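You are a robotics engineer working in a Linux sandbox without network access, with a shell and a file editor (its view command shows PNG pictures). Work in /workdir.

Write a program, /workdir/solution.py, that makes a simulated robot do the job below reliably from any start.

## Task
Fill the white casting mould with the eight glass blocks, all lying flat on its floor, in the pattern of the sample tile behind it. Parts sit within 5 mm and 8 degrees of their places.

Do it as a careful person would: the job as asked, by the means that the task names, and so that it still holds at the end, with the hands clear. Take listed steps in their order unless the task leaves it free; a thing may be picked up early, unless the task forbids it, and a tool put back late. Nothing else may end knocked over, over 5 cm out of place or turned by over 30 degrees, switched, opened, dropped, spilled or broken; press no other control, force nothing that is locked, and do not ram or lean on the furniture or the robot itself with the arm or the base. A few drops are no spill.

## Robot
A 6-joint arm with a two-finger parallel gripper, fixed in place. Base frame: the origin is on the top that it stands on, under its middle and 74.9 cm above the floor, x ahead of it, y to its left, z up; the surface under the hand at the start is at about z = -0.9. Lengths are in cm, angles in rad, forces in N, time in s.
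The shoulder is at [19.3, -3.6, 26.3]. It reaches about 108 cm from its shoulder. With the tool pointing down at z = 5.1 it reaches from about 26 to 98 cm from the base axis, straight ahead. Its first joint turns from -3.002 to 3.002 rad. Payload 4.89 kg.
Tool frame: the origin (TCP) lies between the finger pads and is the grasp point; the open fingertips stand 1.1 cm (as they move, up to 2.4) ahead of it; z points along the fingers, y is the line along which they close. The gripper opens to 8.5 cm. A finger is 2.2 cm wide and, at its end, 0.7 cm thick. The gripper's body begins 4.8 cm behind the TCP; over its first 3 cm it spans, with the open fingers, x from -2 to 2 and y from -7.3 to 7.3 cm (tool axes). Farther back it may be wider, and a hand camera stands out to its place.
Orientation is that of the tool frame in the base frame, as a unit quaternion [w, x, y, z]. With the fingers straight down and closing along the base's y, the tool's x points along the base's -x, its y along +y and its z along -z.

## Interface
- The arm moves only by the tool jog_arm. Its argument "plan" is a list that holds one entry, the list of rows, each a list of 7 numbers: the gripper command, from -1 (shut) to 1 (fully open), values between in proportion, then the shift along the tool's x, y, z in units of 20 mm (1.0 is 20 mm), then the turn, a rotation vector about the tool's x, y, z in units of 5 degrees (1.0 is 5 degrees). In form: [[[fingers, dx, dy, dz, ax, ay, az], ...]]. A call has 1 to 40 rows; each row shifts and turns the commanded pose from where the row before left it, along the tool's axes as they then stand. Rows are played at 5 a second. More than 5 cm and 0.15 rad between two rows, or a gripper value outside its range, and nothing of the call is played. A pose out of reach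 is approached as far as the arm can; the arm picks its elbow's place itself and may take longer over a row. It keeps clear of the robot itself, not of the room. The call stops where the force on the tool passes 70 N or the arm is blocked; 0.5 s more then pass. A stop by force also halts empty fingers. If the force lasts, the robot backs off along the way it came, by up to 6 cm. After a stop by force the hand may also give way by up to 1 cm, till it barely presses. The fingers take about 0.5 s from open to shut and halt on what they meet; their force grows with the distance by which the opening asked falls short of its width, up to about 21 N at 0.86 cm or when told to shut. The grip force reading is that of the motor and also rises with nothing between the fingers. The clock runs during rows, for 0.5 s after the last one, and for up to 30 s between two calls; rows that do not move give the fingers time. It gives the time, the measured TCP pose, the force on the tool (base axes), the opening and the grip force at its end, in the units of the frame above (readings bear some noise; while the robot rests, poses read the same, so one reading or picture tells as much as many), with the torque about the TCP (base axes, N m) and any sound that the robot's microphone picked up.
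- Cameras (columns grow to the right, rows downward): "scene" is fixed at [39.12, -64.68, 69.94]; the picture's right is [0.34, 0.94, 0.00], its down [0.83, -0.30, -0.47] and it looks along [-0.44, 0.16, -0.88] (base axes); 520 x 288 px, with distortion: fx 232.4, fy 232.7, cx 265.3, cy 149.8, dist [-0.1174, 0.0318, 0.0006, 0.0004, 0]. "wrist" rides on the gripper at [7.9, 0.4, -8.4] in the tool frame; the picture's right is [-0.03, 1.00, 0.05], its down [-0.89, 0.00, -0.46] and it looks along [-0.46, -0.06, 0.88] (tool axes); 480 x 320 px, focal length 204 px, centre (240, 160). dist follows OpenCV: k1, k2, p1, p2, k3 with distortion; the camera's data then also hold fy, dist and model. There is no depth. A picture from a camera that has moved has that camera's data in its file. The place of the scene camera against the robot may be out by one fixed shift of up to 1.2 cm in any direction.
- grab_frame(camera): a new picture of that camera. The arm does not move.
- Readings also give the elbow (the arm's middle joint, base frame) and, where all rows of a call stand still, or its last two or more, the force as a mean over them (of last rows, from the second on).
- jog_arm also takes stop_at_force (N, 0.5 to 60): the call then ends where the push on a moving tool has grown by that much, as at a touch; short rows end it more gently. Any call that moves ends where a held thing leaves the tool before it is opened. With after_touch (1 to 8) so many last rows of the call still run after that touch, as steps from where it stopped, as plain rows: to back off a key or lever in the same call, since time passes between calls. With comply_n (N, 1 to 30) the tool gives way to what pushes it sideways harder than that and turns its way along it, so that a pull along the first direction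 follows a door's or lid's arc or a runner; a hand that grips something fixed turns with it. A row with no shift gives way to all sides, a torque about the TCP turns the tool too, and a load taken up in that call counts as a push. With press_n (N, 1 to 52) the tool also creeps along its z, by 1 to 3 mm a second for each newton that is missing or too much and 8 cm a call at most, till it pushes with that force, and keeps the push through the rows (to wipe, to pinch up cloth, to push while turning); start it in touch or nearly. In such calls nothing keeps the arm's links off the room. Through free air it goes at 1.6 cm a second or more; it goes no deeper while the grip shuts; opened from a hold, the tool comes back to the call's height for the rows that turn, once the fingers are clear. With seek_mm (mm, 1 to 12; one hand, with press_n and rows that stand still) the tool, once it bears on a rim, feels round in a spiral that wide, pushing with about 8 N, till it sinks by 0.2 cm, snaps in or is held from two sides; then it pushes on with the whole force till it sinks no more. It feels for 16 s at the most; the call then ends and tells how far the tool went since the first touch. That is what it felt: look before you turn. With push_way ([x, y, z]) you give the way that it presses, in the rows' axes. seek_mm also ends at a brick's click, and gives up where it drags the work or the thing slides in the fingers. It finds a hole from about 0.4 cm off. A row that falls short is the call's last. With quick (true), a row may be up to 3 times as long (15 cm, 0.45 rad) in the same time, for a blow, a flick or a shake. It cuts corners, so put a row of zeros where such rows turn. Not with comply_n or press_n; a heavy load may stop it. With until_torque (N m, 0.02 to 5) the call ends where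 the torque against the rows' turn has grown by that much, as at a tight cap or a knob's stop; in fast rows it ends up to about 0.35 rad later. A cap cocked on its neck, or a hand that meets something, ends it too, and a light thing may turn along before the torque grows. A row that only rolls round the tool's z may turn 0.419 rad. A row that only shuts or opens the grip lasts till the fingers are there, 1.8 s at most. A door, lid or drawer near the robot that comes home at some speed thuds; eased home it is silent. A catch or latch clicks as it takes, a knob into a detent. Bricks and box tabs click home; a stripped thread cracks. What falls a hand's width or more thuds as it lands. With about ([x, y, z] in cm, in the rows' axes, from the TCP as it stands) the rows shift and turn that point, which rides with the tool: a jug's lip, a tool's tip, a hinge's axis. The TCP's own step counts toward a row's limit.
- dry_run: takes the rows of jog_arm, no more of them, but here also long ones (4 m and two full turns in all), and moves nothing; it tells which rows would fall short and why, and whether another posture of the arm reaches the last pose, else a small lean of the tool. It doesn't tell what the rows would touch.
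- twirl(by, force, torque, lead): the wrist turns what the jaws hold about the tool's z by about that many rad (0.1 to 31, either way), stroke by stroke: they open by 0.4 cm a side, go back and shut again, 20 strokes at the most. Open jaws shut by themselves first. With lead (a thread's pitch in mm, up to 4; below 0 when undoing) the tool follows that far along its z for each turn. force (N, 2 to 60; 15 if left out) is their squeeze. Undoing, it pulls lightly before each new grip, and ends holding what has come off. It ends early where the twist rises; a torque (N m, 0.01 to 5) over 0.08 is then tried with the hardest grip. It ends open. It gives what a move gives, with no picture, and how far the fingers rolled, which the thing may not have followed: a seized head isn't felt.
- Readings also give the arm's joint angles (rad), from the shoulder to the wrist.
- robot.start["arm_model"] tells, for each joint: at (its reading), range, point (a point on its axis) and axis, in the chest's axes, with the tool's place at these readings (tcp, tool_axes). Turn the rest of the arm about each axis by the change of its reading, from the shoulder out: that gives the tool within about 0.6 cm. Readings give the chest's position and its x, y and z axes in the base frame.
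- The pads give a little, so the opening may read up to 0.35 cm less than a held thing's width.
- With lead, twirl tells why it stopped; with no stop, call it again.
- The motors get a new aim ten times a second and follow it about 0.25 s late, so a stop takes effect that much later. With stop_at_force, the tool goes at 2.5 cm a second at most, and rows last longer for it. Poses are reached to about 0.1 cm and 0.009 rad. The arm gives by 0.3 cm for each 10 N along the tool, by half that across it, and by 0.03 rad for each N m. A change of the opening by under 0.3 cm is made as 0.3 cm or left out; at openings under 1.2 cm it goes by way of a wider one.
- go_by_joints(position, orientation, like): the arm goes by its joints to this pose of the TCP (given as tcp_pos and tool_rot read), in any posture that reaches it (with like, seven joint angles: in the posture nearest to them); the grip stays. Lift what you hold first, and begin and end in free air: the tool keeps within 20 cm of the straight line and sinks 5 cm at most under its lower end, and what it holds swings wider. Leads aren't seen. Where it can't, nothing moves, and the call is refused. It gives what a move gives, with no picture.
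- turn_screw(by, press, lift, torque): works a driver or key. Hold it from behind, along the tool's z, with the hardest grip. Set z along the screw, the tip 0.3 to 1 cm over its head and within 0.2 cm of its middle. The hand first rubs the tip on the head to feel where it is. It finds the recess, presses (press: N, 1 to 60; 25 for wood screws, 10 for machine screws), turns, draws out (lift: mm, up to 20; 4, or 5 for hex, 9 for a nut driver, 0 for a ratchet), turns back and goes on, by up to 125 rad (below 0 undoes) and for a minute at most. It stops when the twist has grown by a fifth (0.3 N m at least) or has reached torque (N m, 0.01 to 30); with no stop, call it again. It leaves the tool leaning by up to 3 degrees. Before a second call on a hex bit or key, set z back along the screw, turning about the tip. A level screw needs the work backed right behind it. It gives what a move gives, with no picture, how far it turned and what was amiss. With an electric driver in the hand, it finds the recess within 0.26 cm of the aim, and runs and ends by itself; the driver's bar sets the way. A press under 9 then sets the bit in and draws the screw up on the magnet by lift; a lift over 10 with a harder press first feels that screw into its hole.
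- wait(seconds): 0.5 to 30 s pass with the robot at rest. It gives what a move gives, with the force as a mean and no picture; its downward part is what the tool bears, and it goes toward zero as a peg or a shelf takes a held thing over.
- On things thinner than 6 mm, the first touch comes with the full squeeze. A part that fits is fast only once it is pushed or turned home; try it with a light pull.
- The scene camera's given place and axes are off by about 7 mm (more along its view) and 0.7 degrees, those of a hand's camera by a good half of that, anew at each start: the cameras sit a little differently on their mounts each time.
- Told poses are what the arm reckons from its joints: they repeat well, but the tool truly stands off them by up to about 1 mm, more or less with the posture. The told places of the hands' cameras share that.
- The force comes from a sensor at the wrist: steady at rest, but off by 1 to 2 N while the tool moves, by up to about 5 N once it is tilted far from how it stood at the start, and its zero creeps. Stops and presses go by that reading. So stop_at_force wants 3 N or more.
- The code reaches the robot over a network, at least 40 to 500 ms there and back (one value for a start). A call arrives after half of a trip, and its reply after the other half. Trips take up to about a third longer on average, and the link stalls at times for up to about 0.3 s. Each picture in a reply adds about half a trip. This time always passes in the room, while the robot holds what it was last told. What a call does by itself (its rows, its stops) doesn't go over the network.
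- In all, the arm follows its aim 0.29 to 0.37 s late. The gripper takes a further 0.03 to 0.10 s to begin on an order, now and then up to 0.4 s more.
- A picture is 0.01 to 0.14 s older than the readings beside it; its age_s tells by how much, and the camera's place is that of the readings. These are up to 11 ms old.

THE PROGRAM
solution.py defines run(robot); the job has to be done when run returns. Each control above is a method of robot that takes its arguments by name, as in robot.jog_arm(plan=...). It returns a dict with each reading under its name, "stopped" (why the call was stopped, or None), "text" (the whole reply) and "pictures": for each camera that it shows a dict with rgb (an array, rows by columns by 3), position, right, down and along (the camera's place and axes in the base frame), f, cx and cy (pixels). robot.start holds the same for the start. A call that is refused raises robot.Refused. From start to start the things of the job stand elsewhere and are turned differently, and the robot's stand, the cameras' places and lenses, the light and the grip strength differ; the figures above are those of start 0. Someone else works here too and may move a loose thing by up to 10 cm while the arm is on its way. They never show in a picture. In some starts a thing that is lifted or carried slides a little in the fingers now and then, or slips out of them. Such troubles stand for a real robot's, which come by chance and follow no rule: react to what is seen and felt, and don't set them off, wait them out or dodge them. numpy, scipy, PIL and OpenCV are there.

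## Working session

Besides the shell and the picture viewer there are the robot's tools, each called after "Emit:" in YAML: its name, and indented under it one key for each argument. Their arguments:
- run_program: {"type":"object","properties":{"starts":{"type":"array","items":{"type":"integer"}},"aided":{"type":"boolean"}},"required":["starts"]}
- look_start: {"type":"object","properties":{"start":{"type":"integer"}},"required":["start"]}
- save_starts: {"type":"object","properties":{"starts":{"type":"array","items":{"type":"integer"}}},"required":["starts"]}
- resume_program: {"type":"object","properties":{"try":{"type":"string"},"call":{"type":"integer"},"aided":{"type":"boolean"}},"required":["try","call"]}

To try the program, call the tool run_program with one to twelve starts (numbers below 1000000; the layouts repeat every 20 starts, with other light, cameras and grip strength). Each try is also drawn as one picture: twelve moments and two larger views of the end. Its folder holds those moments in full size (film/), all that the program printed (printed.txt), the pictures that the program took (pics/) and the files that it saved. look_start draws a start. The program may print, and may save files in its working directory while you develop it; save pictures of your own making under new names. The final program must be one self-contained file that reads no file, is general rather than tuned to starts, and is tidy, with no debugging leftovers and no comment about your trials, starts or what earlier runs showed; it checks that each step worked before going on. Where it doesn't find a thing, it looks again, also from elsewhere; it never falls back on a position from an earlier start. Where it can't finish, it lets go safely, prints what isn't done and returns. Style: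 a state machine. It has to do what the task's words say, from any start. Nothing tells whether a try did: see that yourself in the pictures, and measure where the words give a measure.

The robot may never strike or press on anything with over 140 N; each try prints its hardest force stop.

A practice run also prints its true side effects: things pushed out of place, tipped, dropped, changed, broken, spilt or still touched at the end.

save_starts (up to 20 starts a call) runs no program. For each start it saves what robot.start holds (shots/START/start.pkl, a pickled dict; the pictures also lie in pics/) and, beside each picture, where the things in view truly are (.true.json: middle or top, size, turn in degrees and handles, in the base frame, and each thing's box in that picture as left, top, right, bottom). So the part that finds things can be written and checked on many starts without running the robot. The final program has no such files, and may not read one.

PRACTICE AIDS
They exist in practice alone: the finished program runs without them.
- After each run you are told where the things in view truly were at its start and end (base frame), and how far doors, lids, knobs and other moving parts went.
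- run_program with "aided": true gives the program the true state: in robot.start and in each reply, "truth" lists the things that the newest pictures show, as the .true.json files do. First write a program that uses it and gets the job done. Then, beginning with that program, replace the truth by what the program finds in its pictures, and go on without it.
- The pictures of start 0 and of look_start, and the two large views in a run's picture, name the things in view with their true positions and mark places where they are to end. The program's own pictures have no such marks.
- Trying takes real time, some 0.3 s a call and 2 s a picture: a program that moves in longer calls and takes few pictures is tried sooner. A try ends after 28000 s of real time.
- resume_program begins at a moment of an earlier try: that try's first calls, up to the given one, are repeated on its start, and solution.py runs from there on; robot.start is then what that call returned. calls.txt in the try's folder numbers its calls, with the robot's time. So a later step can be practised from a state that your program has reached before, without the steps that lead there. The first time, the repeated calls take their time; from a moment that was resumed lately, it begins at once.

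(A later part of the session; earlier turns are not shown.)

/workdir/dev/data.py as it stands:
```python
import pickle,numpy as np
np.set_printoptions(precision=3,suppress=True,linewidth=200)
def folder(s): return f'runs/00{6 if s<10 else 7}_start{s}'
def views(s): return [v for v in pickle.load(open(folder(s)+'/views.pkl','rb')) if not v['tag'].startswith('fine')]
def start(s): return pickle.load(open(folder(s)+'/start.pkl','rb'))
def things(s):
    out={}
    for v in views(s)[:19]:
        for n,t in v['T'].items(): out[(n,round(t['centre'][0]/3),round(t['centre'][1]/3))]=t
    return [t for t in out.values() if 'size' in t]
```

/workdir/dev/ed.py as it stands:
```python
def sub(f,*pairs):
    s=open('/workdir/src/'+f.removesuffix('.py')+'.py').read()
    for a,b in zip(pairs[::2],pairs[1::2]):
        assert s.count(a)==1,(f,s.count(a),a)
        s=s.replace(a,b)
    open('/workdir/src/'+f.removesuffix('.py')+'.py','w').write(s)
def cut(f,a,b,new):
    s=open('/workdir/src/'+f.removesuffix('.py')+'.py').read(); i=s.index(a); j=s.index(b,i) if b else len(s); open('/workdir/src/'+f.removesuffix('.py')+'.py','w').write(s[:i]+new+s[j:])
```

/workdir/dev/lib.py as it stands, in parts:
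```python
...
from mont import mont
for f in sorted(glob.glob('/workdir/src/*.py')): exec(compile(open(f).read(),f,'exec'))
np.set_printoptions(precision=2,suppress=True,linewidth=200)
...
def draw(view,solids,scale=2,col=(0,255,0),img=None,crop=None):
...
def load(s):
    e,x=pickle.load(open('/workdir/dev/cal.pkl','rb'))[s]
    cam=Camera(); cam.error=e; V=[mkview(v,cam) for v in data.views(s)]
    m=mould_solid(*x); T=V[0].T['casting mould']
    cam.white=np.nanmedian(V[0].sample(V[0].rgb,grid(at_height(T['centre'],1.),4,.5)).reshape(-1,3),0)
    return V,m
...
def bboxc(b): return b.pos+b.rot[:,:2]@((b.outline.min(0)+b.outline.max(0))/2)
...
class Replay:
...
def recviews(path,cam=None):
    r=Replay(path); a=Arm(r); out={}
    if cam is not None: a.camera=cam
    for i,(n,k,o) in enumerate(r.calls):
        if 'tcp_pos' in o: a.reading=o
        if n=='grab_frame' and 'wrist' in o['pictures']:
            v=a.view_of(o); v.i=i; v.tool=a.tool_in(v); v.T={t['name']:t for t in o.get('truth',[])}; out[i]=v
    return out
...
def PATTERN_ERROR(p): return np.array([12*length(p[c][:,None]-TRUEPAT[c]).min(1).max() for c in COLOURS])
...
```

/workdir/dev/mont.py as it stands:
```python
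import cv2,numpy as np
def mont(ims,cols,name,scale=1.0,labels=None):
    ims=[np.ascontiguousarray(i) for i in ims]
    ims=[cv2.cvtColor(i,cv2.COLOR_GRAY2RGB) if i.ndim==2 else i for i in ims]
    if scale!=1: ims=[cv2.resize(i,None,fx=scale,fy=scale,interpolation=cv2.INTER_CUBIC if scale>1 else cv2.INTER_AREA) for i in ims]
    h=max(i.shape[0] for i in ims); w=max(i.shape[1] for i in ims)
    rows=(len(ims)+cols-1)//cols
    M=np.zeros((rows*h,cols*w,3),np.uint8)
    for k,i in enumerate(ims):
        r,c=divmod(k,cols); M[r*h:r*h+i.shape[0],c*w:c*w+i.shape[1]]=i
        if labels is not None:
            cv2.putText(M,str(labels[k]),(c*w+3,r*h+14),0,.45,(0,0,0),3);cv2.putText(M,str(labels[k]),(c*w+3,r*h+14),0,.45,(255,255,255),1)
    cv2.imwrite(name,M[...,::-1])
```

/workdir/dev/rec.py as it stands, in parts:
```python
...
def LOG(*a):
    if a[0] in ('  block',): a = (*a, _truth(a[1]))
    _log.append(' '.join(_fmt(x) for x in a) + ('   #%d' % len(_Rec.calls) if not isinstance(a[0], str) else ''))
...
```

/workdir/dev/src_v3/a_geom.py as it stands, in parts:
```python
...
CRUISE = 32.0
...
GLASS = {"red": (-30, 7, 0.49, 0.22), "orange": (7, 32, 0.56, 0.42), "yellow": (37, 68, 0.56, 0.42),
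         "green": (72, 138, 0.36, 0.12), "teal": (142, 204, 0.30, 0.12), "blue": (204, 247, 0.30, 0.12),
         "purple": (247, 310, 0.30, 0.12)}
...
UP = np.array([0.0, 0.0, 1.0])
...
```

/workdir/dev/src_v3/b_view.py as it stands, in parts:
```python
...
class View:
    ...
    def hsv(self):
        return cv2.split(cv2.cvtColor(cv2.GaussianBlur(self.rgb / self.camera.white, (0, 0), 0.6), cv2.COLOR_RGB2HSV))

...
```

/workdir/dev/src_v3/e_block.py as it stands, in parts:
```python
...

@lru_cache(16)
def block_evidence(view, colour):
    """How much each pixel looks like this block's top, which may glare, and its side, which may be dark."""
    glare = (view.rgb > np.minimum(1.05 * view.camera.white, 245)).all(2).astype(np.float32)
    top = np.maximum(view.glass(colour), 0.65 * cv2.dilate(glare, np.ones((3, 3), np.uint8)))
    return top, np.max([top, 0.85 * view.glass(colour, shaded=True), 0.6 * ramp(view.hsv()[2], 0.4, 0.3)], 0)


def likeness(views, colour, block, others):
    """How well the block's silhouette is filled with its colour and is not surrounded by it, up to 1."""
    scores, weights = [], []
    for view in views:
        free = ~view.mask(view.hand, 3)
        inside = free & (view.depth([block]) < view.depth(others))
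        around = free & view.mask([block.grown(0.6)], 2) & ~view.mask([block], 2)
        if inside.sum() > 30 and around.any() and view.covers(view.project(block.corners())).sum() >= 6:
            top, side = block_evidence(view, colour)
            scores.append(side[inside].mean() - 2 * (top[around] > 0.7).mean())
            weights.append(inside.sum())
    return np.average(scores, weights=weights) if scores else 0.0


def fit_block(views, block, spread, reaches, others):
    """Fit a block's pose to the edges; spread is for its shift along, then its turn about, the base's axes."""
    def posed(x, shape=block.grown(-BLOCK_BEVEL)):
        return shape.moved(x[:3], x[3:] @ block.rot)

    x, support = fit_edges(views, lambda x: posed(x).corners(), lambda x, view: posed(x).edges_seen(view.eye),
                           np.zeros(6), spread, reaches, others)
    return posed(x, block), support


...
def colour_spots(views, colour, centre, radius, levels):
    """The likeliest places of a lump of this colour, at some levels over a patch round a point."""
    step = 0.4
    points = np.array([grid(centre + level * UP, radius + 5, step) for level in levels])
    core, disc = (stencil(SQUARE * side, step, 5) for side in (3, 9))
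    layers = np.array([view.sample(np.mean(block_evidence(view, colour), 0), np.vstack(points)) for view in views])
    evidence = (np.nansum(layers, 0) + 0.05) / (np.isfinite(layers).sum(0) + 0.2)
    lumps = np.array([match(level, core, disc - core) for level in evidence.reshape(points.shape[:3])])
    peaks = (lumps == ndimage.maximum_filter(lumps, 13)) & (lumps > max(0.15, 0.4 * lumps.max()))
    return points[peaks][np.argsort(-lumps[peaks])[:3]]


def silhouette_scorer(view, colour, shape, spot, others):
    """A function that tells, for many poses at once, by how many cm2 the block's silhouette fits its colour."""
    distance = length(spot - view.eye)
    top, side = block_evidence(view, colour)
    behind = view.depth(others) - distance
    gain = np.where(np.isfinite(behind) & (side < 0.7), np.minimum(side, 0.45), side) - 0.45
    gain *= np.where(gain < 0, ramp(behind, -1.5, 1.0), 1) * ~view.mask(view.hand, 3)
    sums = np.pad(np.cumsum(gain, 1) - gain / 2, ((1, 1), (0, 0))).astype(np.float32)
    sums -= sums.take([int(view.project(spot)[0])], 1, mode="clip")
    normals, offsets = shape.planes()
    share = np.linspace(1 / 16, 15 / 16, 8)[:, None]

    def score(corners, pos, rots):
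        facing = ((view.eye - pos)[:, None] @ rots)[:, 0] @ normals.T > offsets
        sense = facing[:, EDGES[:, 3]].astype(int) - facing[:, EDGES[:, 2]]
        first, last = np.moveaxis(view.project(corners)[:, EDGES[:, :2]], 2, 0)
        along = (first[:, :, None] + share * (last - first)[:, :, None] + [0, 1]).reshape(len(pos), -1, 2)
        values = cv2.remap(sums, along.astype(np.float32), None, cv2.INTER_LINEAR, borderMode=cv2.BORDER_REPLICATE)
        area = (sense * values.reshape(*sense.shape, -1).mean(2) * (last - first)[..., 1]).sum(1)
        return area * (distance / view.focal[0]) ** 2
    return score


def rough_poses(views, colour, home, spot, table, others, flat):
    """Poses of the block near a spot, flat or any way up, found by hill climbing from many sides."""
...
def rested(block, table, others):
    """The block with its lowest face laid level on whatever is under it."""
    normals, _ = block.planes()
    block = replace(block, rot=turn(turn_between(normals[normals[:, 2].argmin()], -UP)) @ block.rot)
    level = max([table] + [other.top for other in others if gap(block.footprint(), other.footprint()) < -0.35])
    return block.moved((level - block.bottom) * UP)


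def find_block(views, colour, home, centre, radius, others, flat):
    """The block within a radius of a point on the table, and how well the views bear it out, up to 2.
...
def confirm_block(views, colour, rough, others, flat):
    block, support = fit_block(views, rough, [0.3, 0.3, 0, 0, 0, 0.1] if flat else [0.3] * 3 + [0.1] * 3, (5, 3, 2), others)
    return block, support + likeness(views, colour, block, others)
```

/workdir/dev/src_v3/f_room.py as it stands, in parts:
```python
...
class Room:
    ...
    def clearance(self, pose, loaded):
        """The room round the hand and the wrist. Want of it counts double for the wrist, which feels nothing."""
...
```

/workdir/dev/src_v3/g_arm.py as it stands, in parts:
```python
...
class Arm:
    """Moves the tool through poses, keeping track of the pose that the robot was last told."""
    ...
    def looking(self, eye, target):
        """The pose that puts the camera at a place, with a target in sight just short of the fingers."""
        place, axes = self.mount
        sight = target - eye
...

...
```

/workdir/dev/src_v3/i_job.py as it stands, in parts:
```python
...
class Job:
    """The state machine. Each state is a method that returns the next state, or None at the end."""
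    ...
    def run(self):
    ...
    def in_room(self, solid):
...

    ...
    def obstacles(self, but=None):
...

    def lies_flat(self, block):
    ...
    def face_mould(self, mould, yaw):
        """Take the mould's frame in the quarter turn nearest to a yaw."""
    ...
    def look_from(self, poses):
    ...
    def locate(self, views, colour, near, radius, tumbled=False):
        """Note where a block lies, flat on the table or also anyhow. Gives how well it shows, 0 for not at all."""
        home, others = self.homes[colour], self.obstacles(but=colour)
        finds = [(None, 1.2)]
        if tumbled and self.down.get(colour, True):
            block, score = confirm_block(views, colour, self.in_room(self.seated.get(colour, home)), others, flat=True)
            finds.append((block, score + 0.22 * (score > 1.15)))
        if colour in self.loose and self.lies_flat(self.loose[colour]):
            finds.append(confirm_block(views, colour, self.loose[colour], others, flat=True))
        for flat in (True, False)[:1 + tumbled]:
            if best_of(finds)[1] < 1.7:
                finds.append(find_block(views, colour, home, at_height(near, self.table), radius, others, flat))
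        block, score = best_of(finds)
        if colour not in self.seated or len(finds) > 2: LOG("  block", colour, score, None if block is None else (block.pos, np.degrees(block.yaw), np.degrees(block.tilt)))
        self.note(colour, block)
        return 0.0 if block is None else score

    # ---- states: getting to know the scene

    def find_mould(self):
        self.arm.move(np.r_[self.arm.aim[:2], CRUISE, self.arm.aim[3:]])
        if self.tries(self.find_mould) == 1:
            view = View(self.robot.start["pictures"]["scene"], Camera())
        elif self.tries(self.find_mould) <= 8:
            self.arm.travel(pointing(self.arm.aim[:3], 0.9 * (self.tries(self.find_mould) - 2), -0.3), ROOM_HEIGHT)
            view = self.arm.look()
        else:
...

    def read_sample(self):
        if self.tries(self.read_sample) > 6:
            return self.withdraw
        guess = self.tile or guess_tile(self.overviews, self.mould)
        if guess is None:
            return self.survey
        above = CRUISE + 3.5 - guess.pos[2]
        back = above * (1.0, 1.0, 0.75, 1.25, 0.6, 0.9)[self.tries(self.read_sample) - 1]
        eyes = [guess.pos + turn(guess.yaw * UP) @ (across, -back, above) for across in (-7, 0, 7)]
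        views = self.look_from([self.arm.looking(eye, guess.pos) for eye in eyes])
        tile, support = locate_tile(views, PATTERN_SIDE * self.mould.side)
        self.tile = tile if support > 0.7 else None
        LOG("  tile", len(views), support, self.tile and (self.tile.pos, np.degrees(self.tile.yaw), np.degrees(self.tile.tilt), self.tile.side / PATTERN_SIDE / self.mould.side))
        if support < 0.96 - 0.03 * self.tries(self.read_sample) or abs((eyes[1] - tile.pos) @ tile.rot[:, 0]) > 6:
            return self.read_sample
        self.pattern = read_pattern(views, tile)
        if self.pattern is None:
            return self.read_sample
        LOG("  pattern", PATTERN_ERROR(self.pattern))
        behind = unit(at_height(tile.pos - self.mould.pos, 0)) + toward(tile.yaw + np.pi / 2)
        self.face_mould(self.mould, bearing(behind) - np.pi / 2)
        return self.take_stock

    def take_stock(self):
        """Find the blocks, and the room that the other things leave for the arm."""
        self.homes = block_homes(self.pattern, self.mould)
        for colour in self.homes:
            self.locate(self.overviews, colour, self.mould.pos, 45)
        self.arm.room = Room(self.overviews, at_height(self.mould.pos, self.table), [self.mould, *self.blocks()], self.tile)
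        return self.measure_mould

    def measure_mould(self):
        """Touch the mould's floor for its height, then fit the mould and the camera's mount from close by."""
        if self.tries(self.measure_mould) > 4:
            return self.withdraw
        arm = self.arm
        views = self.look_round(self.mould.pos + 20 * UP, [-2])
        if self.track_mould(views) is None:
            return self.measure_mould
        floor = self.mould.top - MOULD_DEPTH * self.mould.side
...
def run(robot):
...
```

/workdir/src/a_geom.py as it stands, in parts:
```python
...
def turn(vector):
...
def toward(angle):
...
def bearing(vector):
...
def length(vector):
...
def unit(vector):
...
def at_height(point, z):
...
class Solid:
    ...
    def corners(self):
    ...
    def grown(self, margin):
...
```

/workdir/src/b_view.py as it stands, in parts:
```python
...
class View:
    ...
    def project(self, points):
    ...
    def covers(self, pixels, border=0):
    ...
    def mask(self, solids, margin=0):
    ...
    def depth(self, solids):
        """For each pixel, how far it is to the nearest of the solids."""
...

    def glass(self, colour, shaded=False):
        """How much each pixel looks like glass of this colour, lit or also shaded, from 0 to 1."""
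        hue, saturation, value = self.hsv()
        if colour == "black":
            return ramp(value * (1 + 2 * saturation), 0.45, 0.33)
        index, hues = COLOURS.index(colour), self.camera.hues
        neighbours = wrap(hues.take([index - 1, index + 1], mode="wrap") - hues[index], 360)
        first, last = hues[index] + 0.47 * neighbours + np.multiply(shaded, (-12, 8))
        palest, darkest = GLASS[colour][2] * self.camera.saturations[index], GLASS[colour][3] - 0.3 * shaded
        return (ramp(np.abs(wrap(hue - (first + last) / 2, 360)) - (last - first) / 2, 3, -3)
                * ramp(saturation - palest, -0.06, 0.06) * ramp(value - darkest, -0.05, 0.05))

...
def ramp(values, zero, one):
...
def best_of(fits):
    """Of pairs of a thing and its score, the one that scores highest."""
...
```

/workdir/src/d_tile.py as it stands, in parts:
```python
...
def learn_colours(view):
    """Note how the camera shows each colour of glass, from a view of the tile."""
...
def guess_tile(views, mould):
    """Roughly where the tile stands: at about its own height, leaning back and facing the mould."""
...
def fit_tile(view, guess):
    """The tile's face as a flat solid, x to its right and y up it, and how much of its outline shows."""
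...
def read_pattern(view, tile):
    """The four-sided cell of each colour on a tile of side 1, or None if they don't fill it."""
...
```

```bash
cd /workdir/dev && cat > e_tmp.py <<'E'
from ed import *
cut('i_job','    def read_sample','    def take_stock','''    def read_sample(self):
        """Look at the tile from high up in front of it, each time from a little elsewhere."""
        tries = self.tries(self.read_sample)
        self.tile = self.tile or guess_tile(self.overviews, self.mould)
        if tries > 10 or self.tile is None:
            return self.withdraw if tries > 3 else self.survey
        above = CRUISE + 3.5 - self.tile.pos[2]
        across, back = ((0, 0.9), (0, 1.1), (0, 1.05), (3, 1.0), (-3, 1.2))[tries % 5]
        if not self.copy_pattern(self.tile.pos + turn(self.tile.yaw * UP) @ (across, -back * above, above)):
            return self.read_sample
        behind = unit(at_height(self.tile.pos - self.mould.pos, 0)) + toward(self.tile.yaw + np.pi / 2)
        self.face_mould(self.mould, bearing(behind) - np.pi / 2)
        return self.take_stock

''')
sub('i_job','''self.tile)
        return self.measure_mould
''','''self.tile)
        return self.study_sample

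    def study_sample(self):
        """Read the pattern once more, from as near as there is room for."""
        for distance in (21, 24, 27, 30):
            eye = self.tile.pos + self.tile.rot @ (0, 2, distance)
            if self.arm.clearance(self.arm.looking(eye, self.tile.pos)) > 1.5 and self.copy_pattern(eye):
                break
        return self.measure_mould
''','''    # ---- states: getting to know the scene
''','''    def copy_pattern(self, eye):
        """Look at the tile from a place. True if it showed squarely enough to read its pattern and colours."""
        for view in self.look_from([self.arm.looking(eye, self.tile.pos)]):
            tile, support = fit_tile(view, self.tile)
            if support > 0.7:
                self.tile = tile
            aside = np.abs((view.eye - tile.pos) @ tile.rot[:, :2]).max() / tile.side
            LOG("  tile", support, aside, tile.pos, np.degrees(tile.yaw), np.degrees(tile.tilt), length(view.eye - tile.pos))
            if support > 0.93 and aside < 0.55 + 0.05 * self.tries(self.read_sample):
                pattern = read_pattern(view, tile)
                if pattern is not None:
                    LOG("  pattern", PATTERN_ERROR(pattern))
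                    self.pattern = pattern
                    learn_colours(view)
                    return True
        return False

    # ---- states: getting to know the scene
''')
E
python e_tmp.py; cd ..; for d in runs/01[345]*; do echo -n "${d#runs/} "; grep -a "^  width" $d/log.txt | awk '{printf "%.2f ", $2-$3}' | cut -c1-150; echo; done
```

```text
013_start10 -0.10 0.05 -0.12 -0.09 -0.03 0.10 0.05 0.07 0.07 0.02 

013_start11 -0.03 -0.01 0.00 -0.08 -0.04 0.04 0.02 0.06 0.03 0.03 0.00 

013_start12 -0.01 0.03 -0.04 -0.01 0.01 -0.05 0.03 0.07 0.07 

013_start13 -0.07 0.01 -0.10 -0.03 -0.06 0.00 -0.34 0.01 0.06 0.06 0.03 0.03 0.03 0.03 0.03 

013_start14 -0.03 -3.51 0.04 0.04 -0.11 -0.08 -0.07 0.04 0.04 0.04 0.04 0.11 0.02 

013_start15 0.00 -0.01 -0.07 0.00 0.00 0.00 0.01 0.02 0.00 0.06 0.03 0.03 0.03 -0.04 

013_start16 -0.06 0.02 0.02 -0.10 -0.04 -0.04 0.01 0.01 0.02 0.02 0.06 0.02 0.02 

013_start17 -0.06 0.05 0.05 -0.13 -0.11 0.05 0.00 0.06 0.06 0.07 0.07 0.06 

013_start18 -0.02 0.01 -0.04 -0.02 -0.01 0.04 0.02 0.06 0.07 0.10 0.06 0.06 

013_start19 -0.10 0.03 -0.13 -0.09 0.02 0.02 0.04 0.04 0.07 0.01 0.01 

014_start0 0.01 0.01 0.01 0.02 -0.02 0.22 -0.02 0.02 0.13 0.02 0.10 0.02 0.05 0.05 0.03 0.17 0.07 0.04 0.04 0.04 0.00 0.00 

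014_start5 -0.03 -0.03 -0.03 0.02 0.02 -0.06 0.02 -0.02 0.02 -0.02 -0.02 -0.01 0.02 0.05 0.05 0.09 0.09 0.09 0.06 0.06 

014_start6 -0.02 0.01 0.01 0.01 0.01 -0.05 0.00 -0.03 -0.03 0.05 -0.03 -0.03 -0.03 -0.03 -0.04 0.03 -0.01 -0.01 -3.36 -0.01 

014_start7 -0.05 -0.05 -0.05 0.07 0.02 -0.08 -0.23 -0.08 -0.05 -0.05 -0.05 0.00 0.00 0.02 0.02 0.03 0.03 0.02 

015_start21 0.28 0.39 0.28 -0.18 0.27 0.34 0.23 0.23 0.31 0.23 0.30 0.30 0.34 0.41 0.38 0.34 0.30 0.38 0.30 0.41 0.30 0.30 0.30 0.30 0.30 0.45 0.34 0.41 0.38 0.38

015_start22 -0.01 -0.05 -0.01 0.05 0.03 0.05 -0.05 0.00 0.01 0.07 0.09 -1.87 -1.87 -5.78 -1.87 -1.43 -3.58 -1.91 -1.95 0.86 0.42 0.05 -0.01 0.07 0.03 0.07 

015_start23 -0.05 0.02 0.02 0.02 -0.08 0.06 -0.08 -0.04 -0.33 0.00 0.00 0.00 0.04 0.02 0.02 0.02 0.02 0.01 

015_start28 -0.04 -0.03 -0.03 -0.03 -0.03 -0.37 -0.03 0.07 0.46 -0.03 -0.03 -0.03 -0.03 -0.01 0.06 0.06 0.06 0.06 0.03 -0.01 

015_start29 0.02 0.02 -0.01 0.75 0.01 0.00 -0.07 0.02 0.02 0.02 -0.01 0.07 -0.01 -0.01 0.03 -0.01 -0.01 0.48 -0.01 -0.01 -0.01 0.00 0.00 0.00 -0.01 -0.02 

015_start35 
```

```bash
cd /workdir; grep -an "KEY" runs/015*/log.txt | cut -c1-300; n=$(grep -an KEY runs/015_start22/log.txt | head -1 | cut -d: -f1); sed -n "$((n-12)),$((n+4))p" runs/015_start22/log.txt | cut -c1-220
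```

```text
runs/015_start22/log.txt:77:  KEY heard thud
201.80 choose red   #143
201.80 gauge red   #143
  STOP stopped in row 21: the force on the tool changed by as much  (0.20 -0.20 -0.20)
  gauge True 0.00
211.10 choose red   #147
211.10 approach teal   #147
  grip ([ 65.44 -48.41   2.52   1.42   0.     0.  ] 3.43 5.23 True 0.46)
  block teal 1.78 ([ 65.65 -48.64   0.07] 81.93 0.00) TRUE [65.5, -48.7, 0.1] 81 0
217.00 grasp teal   #151
  width 3.48 3.43 [-0.02  0.02  0.01 -0.   -0.   -0.  ]
  held [ 0.16 -0.21  2.45] [ 0.21 -0.21  2.47]
224.10 carry teal   #155
  KEY heard thud
  SABOTAGE teal
230.60 lost teal   #158
231.90 search teal   #159
  block teal 1.78 ([ 56.22 -43.12   0.54] 23.79 90.00) TRUE [56.1, -43.1, 0.8] 24 90
```

```bash
cd /workdir; nproc; free -g | head -2; sed -i "s#^for f in sorted(glob.glob('/workdir/src/\*.py'))#import os\nfor f in sorted(glob.glob(os.environ.get('SRC','/workdir/src')+'/*.py'))#" dev/lib.py; cat > dev/mkloc.py <<'E'
# cache every locate() call of a try: python dev/mkloc.py 015_start22   (SRC=... for the code that ran it)
from lib import *
import copy as cp
name=sys.argv[1]; out=[]; r=Replay(name); tiles=[]
_view=Arm.view_of
def view_of(self,reply):
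    v=_view(self,reply); v.T={t['name']:t for t in reply.get('truth',[])}; v.i=r.i; v.rgb8=reply['pictures']['wrist']['rgb']; tiles.append(v); return v
Arm.view_of=view_of
_loc=Job.locate
def locate(self,views,colour,near,radius,tumbled=False):
    st=dict(homes=dict(self.homes),loose=dict(self.loose),seated=dict(self.seated),down=dict(self.down),mould=self.mould,visits=Counter(self.visits),colour=self.colour)
    s=_loc(self,views,colour,near,radius,tumbled)
    out.append(dict(i=r.i,views=list(views),args=(colour,near,radius,tumbled),state=st,error=self.arm.camera.error.copy(),score=s))
    return s
Job.locate=locate
if len(sys.argv)>2: exec(open('dev/sab.py').read().replace('_CAP[0]','_x'))
j=Job(r)
try: j.run()
except End: pass
tv=min(tiles,key=lambda v:length(((v.eye-j.tile.pos)@j.tile.rot)[:2])+100*(not v.covers(v.project(j.tile.pos),60)))
for v in tiles: v.rgb=v.rgb8
pickle.dump((out,tv),open(f'dev/loc_{name}.pkl','wb')); print(name,len(out),r.i,len(r.calls))
E
cat dev/sab.py; for s in 22 23 28 29; do SRC=/workdir/dev/src_v3 OMP_NUM_THREADS=1 python dev/mkloc.py 015_start$s sab & done; wait
```

```text
2
               total        used        free      shared  buff/cache   available
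Mem:               3           0           2           0           0           3

# ======== development only: drops made on purpose, to exercise the recovery
_CAP[0] = 1300
_J = []
_init = Job.__init__
def _new_init(self, robot):
    _init(self, robot); _J[:] = [self, np.random.default_rng(int(robot.start['pictures']['wrist']['rgb'].sum()) % 100000)]
    self.to_drop = set(_J[1].choice(COLOURS, 4, replace=False))
Job.__init__ = _new_init
_play = Arm.play
def _new_play(self, poses, **o):
    import sys
    job, rng = _J; f = sys._getframe(); names = []
    while f: names.append(f.f_code.co_name); f = f.f_back
    if self.load is not None and 'carry' in names and job.colour in job.to_drop:
        job.to_drop.discard(job.colour)
        k = rng.choice([i for i, p in enumerate(poses[:-1]) if length((p[:3] - job.mould.pos)[:2]) < 11])
        end = shifted(poses[k], np.r_[rng.normal(size=2) * .7, rng.choice([0.5, 0.5, 4])])
        _play(self, poses[:k + 1] + [end])
        self.reading = self.robot.jog_arm(plan=[[[opening_command(self.opening + 1)] + [0] * 6] * 3 + [[-1, 0, 0, -.2, 0, 0, 0]] * 4])
        self.aim = self.pose
        LOG('  SABOTAGE', job.colour)
        raise Slipped
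    return _play(self, poses, **o)
Arm.play = _new_play
All eight blocks lie in the mould.
015_start23 93 561 561
All eight blocks lie in the mould.
015_start29 127 853 853
All eight blocks lie in the mould.
015_start28 171 814 814
All eight blocks lie in the mould.
015_start22 177 897 897
```

```bash
cd /workdir; cat >> dev/lib.py <<'E'
def loccalls(name,only=None):
    calls,tv=pickle.load(open(f'/workdir/dev/loc_{name}.pkl','rb')); tv.rgb=tv.rgb8.astype(np.float32); learn_colours(tv)
    for n,c in enumerate(calls):
        if only is not None and n not in only: continue
        for v in c['views']: v.rgb=v.rgb8.astype(np.float32)
        j=Job.__new__(Job); j.__dict__.update({k:(v.copy() if isinstance(v,dict) else v) for k,v in c['state'].items()}); tv.camera.error=c['error']
        T=[v.T[k] for v in c['views'] if (k:=c['args'][0]+' glass block') in v.T]
        j.fallen=set()
        yield n,c,j,T[-1] if T else None
        for v in c['views']: v.rgb=None
E
cat > dev/t_loc.py <<'E'
from lib import *
for name in sys.argv[1:]:
  ok=0; t0=time.time()
  for n,c,j,T in loccalls(name):
    col=c['args'][0]
    s=j.locate(c['views'],*c['args']); b=j.loose.get(col) if s else None
    if s and col in j.seated: b=j.in_room(j.seated[col])
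    if b is not None and T and length(bboxc(b)-T['centre'])<.6 and abs(np.degrees(b.tilt)-T['tilt'])<8: ok+=1; continue
    print(name,n,'#%d'%c['i'],col,len(c['views']),c['args'][3],'old %.2f new %.2f'%(c['score'],s),b and (bboxc(b),round(np.degrees(b.tilt))),T and (T['centre'],T['tilt']))
  print(name,ok,'ok',round(time.time()-t0))
E
export OMP_NUM_THREADS=1; python dev/t_loc.py 015_start22 015_start23 > /tmp/a & python dev/t_loc.py 015_start28 015_start29 > /tmp/b; wait; cat /tmp/a /tmp/b
```

```text
015_start22 46 #368 orange 3 True old 1.27 new 1.25 (array([ 49.94, -33.66,   3.43]), 180) ([48.9, -34.0, 2.4], 90)
015_start22 51 #395 orange 3 True old 1.36 new 1.31 (array([ 50.42, -33.9 ,   5.53]), 75) ([49.9, -33.8, 2.4], 90)
015_start22 57 #417 orange 3 True old 1.36 new 1.35 (array([ 50.59, -33.49,   2.49]), 100) ([49.9, -33.8, 2.4], 90)
015_start22 62 #435 orange 3 True old 1.35 new 1.40 (array([ 50.14, -33.44,   3.43]), 105) ([49.9, -33.8, 2.4], 90)
015_start22 74 #489 orange 3 True old 1.43 new 1.42 (array([ 52.87, -34.14,   3.43]), 180) ([51.5, -34.6, 2.4], 90)
015_start22 79 #516 orange 3 True old 1.32 new 1.30 (array([ 54.06, -34.08,   4.12]), 158) ([53.0, -34.5, 2.4], 90)
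015_start22 84 #543 orange 3 True old 1.40 new 1.39 (array([ 54.1 , -33.28,   5.13]), 91) ([54.0, -34.4, 2.4], 90)
015_start22 92 #570 blue 3 False old 1.55 new 1.48 (array([ 48.4 , -31.73,   0.07]), 0) ([49.0, -32.3, 1.4], 0)
015_start22 95 #597 orange 3 True old 1.26 new 1.29 (array([ 56.37, -35.89,   4.3 ]), 22) ([55.2, -36.3, 2.4], 90)
015_start22 97 #597 blue 3 False old 1.32 new 1.22 (array([ 49.29, -32.62,   0.07]), 0) ([49.7, -32.2, 1.4], 0)
015_start22 101 #625 orange 3 True old 1.42 new 1.38 (array([ 56.84, -36.19,   3.43]), 0) ([55.8, -36.4, 2.4], 90)
015_start22 103 #625 blue 3 False old 1.63 new 1.68 (array([ 48.63, -31.81,   0.07]), 0) ([49.9, -32.1, 1.4], 0)
015_start22 127 #709 orange 1 False old 0.00 new 0.00 None ([55.6, -50.1, 1.1], 90)
015_start22 164 ok 103
015_start23 93 ok 51
015_start28 18 #162 black 1 False old 0.00 new 0.00 None ([40.8, -23.1, 1.1], 0)
015_start28 23 #175 black 1 False old 0.00 new 0.00 None ([40.8, -23.1, 1.1], 0)
015_start28 28 #188 black 1 False old 0.00 new 0.00 None ([40.8, -23.1, 1.1], 0)
015_start28 33 #201 black 1 False old 0.00 new 0.00 None ([40.8, -23.1, 1.1], 0)
015_start28 38 #214 black 1 False old 0.00 new 0.00 None ([40.8, -23.1, 1.1], 0)
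015_start28 43 #227 black 1 False old 0.00 new 0.00 None ([40.8, -23.1, 1.1], 0)
015_start28 48 #240 black 1 False old 0.00 new 0.00 None ([40.8, -23.1, 1.1], 0)
015_start28 53 #253 black 1 False old 0.00 new 0.00 None ([40.8, -23.1, 1.1], 0)
015_start28 73 #356 green 3 False old 1.62 new 1.61 (array([ 23.38, -52.62,   1.02]), 0) ([23.1, -53.1, 1.1], 180)
015_start28 78 #373 green 1 False old 1.49 new 1.56 (array([ 23.02, -53.12,   1.02]), 0) ([23.1, -53.1, 1.1], 180)
015_start28 79 #377 green 1 False old 1.56 new 1.56 (array([ 23.41, -52.56,   1.02]), 0) ([23.1, -53.1, 1.1], 180)
015_start28 80 #381 green 1 False old 1.56 new 1.54 (array([ 22.76, -52.77,   1.02]), 0) ([23.1, -53.1, 1.1], 180)
015_start28 81 #385 green 1 False old 1.57 new 1.53 (array([ 23.43, -52.5 ,   1.02]), 0) ([23.1, -53.1, 1.1], 180)
015_start28 82 #389 green 1 False old 1.56 new 1.57 (array([ 23.09, -53.15,   1.02]), 0) ([23.1, -53.1, 1.1], 180)
015_start28 83 #401 green 1 False old 1.54 new 1.56 (array([ 23.2 , -58.14,   1.02]), 0) ([23.3, -58.9, 1.1], 180)
015_start28 84 #405 green 1 False old 1.55 new 1.56 (array([ 22.92, -58.84,   1.02]), 0) ([23.3, -58.9, 1.1], 180)
015_start28 85 #409 green 1 False old 1.61 new 1.60 (array([ 23.4 , -58.89,   1.02]), 0) ([23.3, -58.9, 1.1], 180)
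015_start28 86 #413 green 1 False old 1.49 new 1.52 (array([ 23.44, -58.81,   1.02]), 0) ([23.3, -58.9, 1.1], 180)
015_start28 91 #465 green 1 False old 1.48 new 1.48 (array([ 41.68, -66.93,   1.02]), 0) ([41.0, -66.7, 1.1], 180)
015_start28 92 #469 green 1 False old 1.60 new 1.61 (array([ 40.88, -66.97,   1.02]), 0) ([41.0, -66.7, 1.1], 180)
015_start28 151 ok 103
015_start29 37 #338 green 3 True old 1.70 new 1.70 (array([ 18.86, -56.88,   1.02]), 0) ([18.8, -56.9, 1.1], 180)
015_start29 42 #351 green 1 False old 1.55 new 1.52 (array([ 18.74, -56.84,   1.02]), 0) ([18.8, -56.9, 1.1], 180)
015_start29 47 #403 green 1 False old 1.45 new 1.46 (array([ 18.28, -56.26,   1.02]), 0) ([18.3, -56.4, 1.1], 180)
015_start29 52 #455 green 1 False old 1.40 new 1.42 (array([ 16.07, -62.35,   1.02]), 0) ([16.2, -62.4, 1.1], 180)
015_start29 57 #507 green 1 False old 1.54 new 1.54 (array([ 18.19, -50.88,   1.02]), 0) ([18.3, -50.4, 1.1], 180)
015_start29 58 #511 green 1 False old 1.60 new 1.61 (array([ 18.18, -50.81,   1.02]), 0) ([18.3, -50.4, 1.1], 180)
015_start29 63 #532 green 1 False old 1.63 new 1.64 (array([ 18.31, -44.55,   1.02]), 0) ([18.3, -44.6, 1.1], 180)
015_start29 64 #536 green 1 False old 1.52 new 1.52 (array([ 18.35, -44.6 ,   1.02]), 0) ([18.3, -44.6, 1.1], 180)
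015_start29 69 #588 green 1 False old 1.45 new 1.47 (array([ 16.06, -68.24,   1.02]), 0) ([16.1, -68.4, 1.1], 180)
015_start29 70 #592 green 1 False old 1.51 new 1.51 (array([ 16.05, -68.25,   1.02]), 0) ([16.1, -68.4, 1.1], 180)
015_start29 71 #596 green 1 False old 1.45 new 1.47 (array([ 16.02, -68.64,   1.02]), 0) ([16.1, -68.4, 1.1], 180)
015_start29 72 #600 green 1 False old 1.51 new 1.51 (array([ 16.04, -68.6 ,   1.02]), 0) ([16.1, -68.4, 1.1], 180)
015_start29 77 #621 green 1 False old 1.56 new 1.56 (array([ 30.18, -74.49,   1.02]), 0) ([30.3, -74.5, 1.1], 180)
015_start29 78 #625 green 1 False old 1.58 new 1.58 (array([ 30.23, -74.76,   1.02]), 0) ([30.3, -74.5, 1.1], 180)
015_start29 79 #629 green 1 False old 1.56 new 1.57 (array([ 30.15, -74.77,   1.02]), 0) ([30.3, -74.5, 1.1], 180)
015_start29 112 ok 49
```

```bash
cd /workdir; cat > dev/showloc.py <<'E'
from lib import *
ims=[]
for name,only in eval(sys.argv[1]).items():
  for n,c,j,T in loccalls(name,only):
    col=c['args'][0]
    s=j.locate(c['views'],*c['args']); b=j.loose.get(col) if s else None
    if s and col in j.seated: b=j.in_room(j.seated[col])
    for v in c['views'][:3]:
        ctr=tuple(float(x) for x in np.round(v.project(np.array(T['centre']))*2))
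        ims.append(cv2.getRectSubPix(draw(v,[b] if b else []),(260,260),ctr))
        top,side=block_evidence(v,col)
        ims.append(cv2.getRectSubPix(cv2.resize((np.dstack([top,side,side])*255).astype(np.uint8),None,fx=2,fy=2),(260,260),ctr))
mont(ims,6,'v/a.png')
E
python dev/showloc.py "{'015_start22':[46,57,84],'015_start29':[37],'015_start28':[18,78,80]}"
```

```text
(no output)
```

View /workdir/v/a.png

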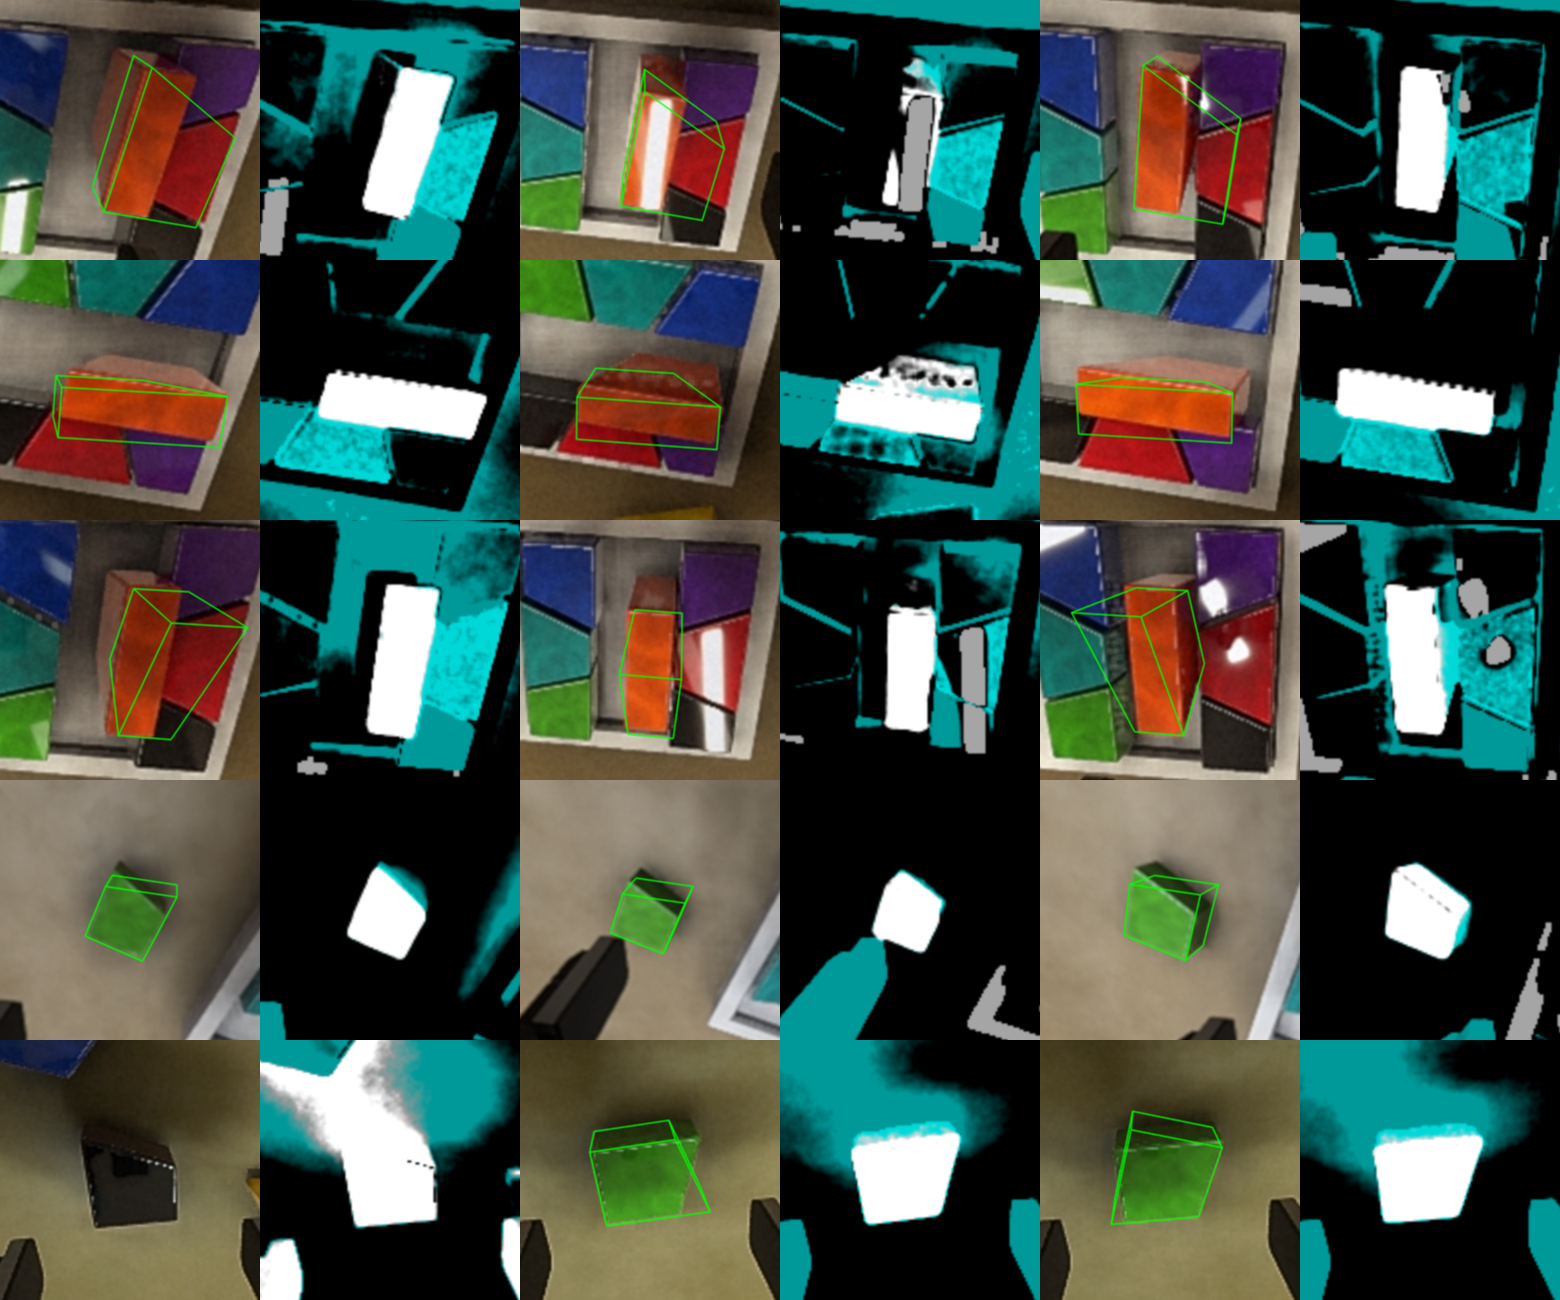

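```bash
cd /workdir/dev && cat > e_tmp.py <<'E'
from ed import *
sub('b_view','''    def glass(self, colour, shaded=False):
        """How much each pixel looks like glass of this colour, lit or also shaded, from 0 to 1."""''','''    def glass(self, colour, shaded=False, pale=False):
        """How much each pixel looks like glass of this colour, also in shade or paled, from 0 to 1."""''',
'''        palest, darkest = GLASS[colour][2] * self.camera.saturations[index], GLASS[colour][3] - 0.3 * shaded
''','''        palest = (0.36 if pale else GLASS[colour][2]) * self.camera.saturations[index]
        darkest = GLASS[colour][3] - 0.3 * shaded - 0.15 * pale
''')
cut('e_block','@lru_cache(16)','def fit_block','''@lru_cache(16)
def block_evidence(view, colour):
    """How much each pixel looks like this block: its top, its side over the table, its side over the mould.

    The top may glare; a side may be dark, or pale where it mirrors the mould.
    """
    glare = (view.rgb > np.minimum(1.05 * view.camera.white, 245)).all(2).astype(np.float32)
    glare, dark = cv2.dilate(glare, np.ones((3, 3), np.uint8)), ramp(view.hsv()[2], 0.4, 0.3)
    lit = view.glass(colour)
    top = np.maximum(lit, 0.65 * glare)
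    return (top, np.max([top, 0.85 * view.glass(colour, shaded=True), 0.6 * dark], 0),
            np.max([lit, 0.85 * view.glass(colour, pale=True), 0.45 * dark, 0.5 * glare], 0))


def likeness(views, colour, block, others):
    """How well the block's silhouette is filled with its colour and is not surrounded by it, up to 1."""
    scores, weights = [], []
    shadows = 0.25 * (colour == "black")
    for view in views:
        free, behind = ~view.mask(view.hand, 3), view.depth(others)
        inside = free & (view.depth([block]) < behind)
        around = free & view.mask([block.grown(0.6)], 2) & ~view.mask([block], 2)
        if inside.sum() > 30 and around.any() and view.covers(view.project(block.corners())).sum() >= 6:
            top, over_table, over_mould = block_evidence(view, colour)
            filled = np.maximum(top, np.where(np.isfinite(behind), over_mould, over_table))[inside].mean()
            scores.append(filled - 2 * max((top[around] > 0.7).mean() - shadows, 0))
            weights.append(inside.sum())
    return np.average(scores, weights=weights) if scores else 0.0


''')
sub('e_block','np.mean(block_evidence(view, colour), 0)','np.mean(block_evidence(view, colour)[:2], 0)',
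'''    top, side = block_evidence(view, colour)
    behind''','''    _, over_table, over_mould = block_evidence(view, colour)
    behind''','np.where(np.isfinite(behind) & (side < 0.7), np.minimum(side, 0.45), side) - 0.45','np.where(np.isfinite(behind), over_mould, over_table) - 0.45')
cut('i_job','        if colour in self.loose and self.lies_flat(self.loose[colour]):','        block, score = best_of(finds)','''        if not tumbled and colour in self.loose and self.lies_flat(self.loose[colour]):
            finds.append(confirm_block(views, colour, self.loose[colour], others, flat=True))
        if best_of(finds)[1] < 1.7:
            finds += [find_block(views, colour, home, at_height(near, self.table), radius, others, flat)
                      for flat in (True, False)[:1 + tumbled]]
''')
E
python e_tmp.py; cd ..; sed -i 's/^    print(name,n,/    if c["args"][3] or not T or T["tilt"]<5: print(name,n,/' dev/t_loc.py;  export OMP_NUM_THREADS=1; python dev/t_loc.py 015_start22 015_start23 > /tmp/a & python dev/t_loc.py 015_start28 015_start29 > /tmp/b; wait; cat /tmp/a /tmp/b
```

```text
015_start22 92 #570 blue 3 False old 1.55 new 1.57 (array([ 48.42, -31.77,   0.07]), 0) ([49.0, -32.3, 1.4], 0)
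015_start22 97 #597 blue 3 False old 1.32 new 1.21 (array([ 49.29, -32.62,   0.07]), 0) ([49.7, -32.2, 1.4], 0)
015_start22 103 #625 blue 3 False old 1.63 new 1.60 (array([ 48.86, -32.22,   0.07]), 0) ([49.9, -32.1, 1.4], 0)
015_start22 173 ok 110
015_start23 93 ok 51
015_start28 64 #312 green 3 True old 1.71 new 1.73 (array([ 36.04, -54.55,   2.51]), 1) ([35.9, -54.8, 2.5], 180)
015_start28 158 ok 147
015_start29 113 ok 53
```

```bash
cd /workdir; python dev/showloc.py "{'015_start22':[46,57],'015_start28':[64]}"; cat > dev/t.py <<'E'
from lib import *
for n,c,j,T in loccalls('015_start28',[64]):
    col,near,rad,_=c['args']; O=j.obstacles(but=col); V=c['views']
    for spot in colour_spots(V,col,at_height(near,j.table),rad,np.arange(1.,6)):
        for b in rough_poses(V,col,j.homes[col],spot,j.table,O,False):
            f,s=confirm_block(V,col,b,O,False); r,s2=confirm_block(V,col,rested(f,j.table,O),O,True)
            print(spot,b.pos,round(np.degrees(b.tilt)),'|',f.pos,round(np.degrees(f.tilt)),'%.2f'%s,'|',r.pos,'%.2f'%s2)
    print(T)
E
python dev/t.py
```

```text
[ 35.76 -54.54   3.88] [ 35.82 -54.52   3.07] 166 | [ 35.77 -54.45   2.78] 174 1.72 | [ 35.64 -54.65   4.77] 1.22
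[ 35.76 -54.54   3.88] [ 35.84 -54.48   2.78] 11 | [ 35.82 -54.54   2.72] 7 1.67 | [ 35.92 -54.54   4.77] 1.18
[ 35.76 -54.54   3.88] [ 35.66 -54.62   2.81] 167 | [ 35.64 -54.73   2.8 ] 173 1.52 | [ 35.48 -54.61   4.77] 1.18
[ 35.76 -54.54   3.88] [ 35.77 -54.73   2.7 ] 8 | [ 35.74 -54.84   2.8 ] 8 1.63 | [ 35.78 -54.63   4.77] 1.29
[ 35.76 -54.54   3.88] [ 35.78 -54.39   2.65] 5 | [ 35.76 -54.83   2.44] 20 1.63 | [ 35.71 -54.42   4.77] 1.27
[ 35.76 -54.54   3.88] [ 35.83 -54.6    3.42] 149 | [ 35.82 -54.65   3.28] 150 1.56 | [ 35.65 -54.64   4.77] 1.20
[ 35.76 -54.54   3.88] [ 35.8  -54.58   3.51] 30 | [ 35.74 -54.56   3.36] 27 1.55 | [ 35.57 -54.44   4.77] 1.19
[ 35.76 -54.54   3.88] [ 35.81 -54.67   2.74] 6 | [ 35.75 -54.64   2.51] 1 1.79 | [ 35.53 -54.56   4.77] 1.22
{'name': 'green glass block', 'centre': [35.9, -54.8, 2.5], 'size': [4.7, 3.8, 2.3], 'yaw': 108.0, 'tilt': 180, 'foot_top_z': [1.4, 3.7]}Traceback (most recent call last):
  File "/workdir/dev/showloc.py", line 11, in <module>
    top,side=block_evidence(v,col)
    ^^^^^^^^
ValueError: too many values to unpack (expected 2)
```

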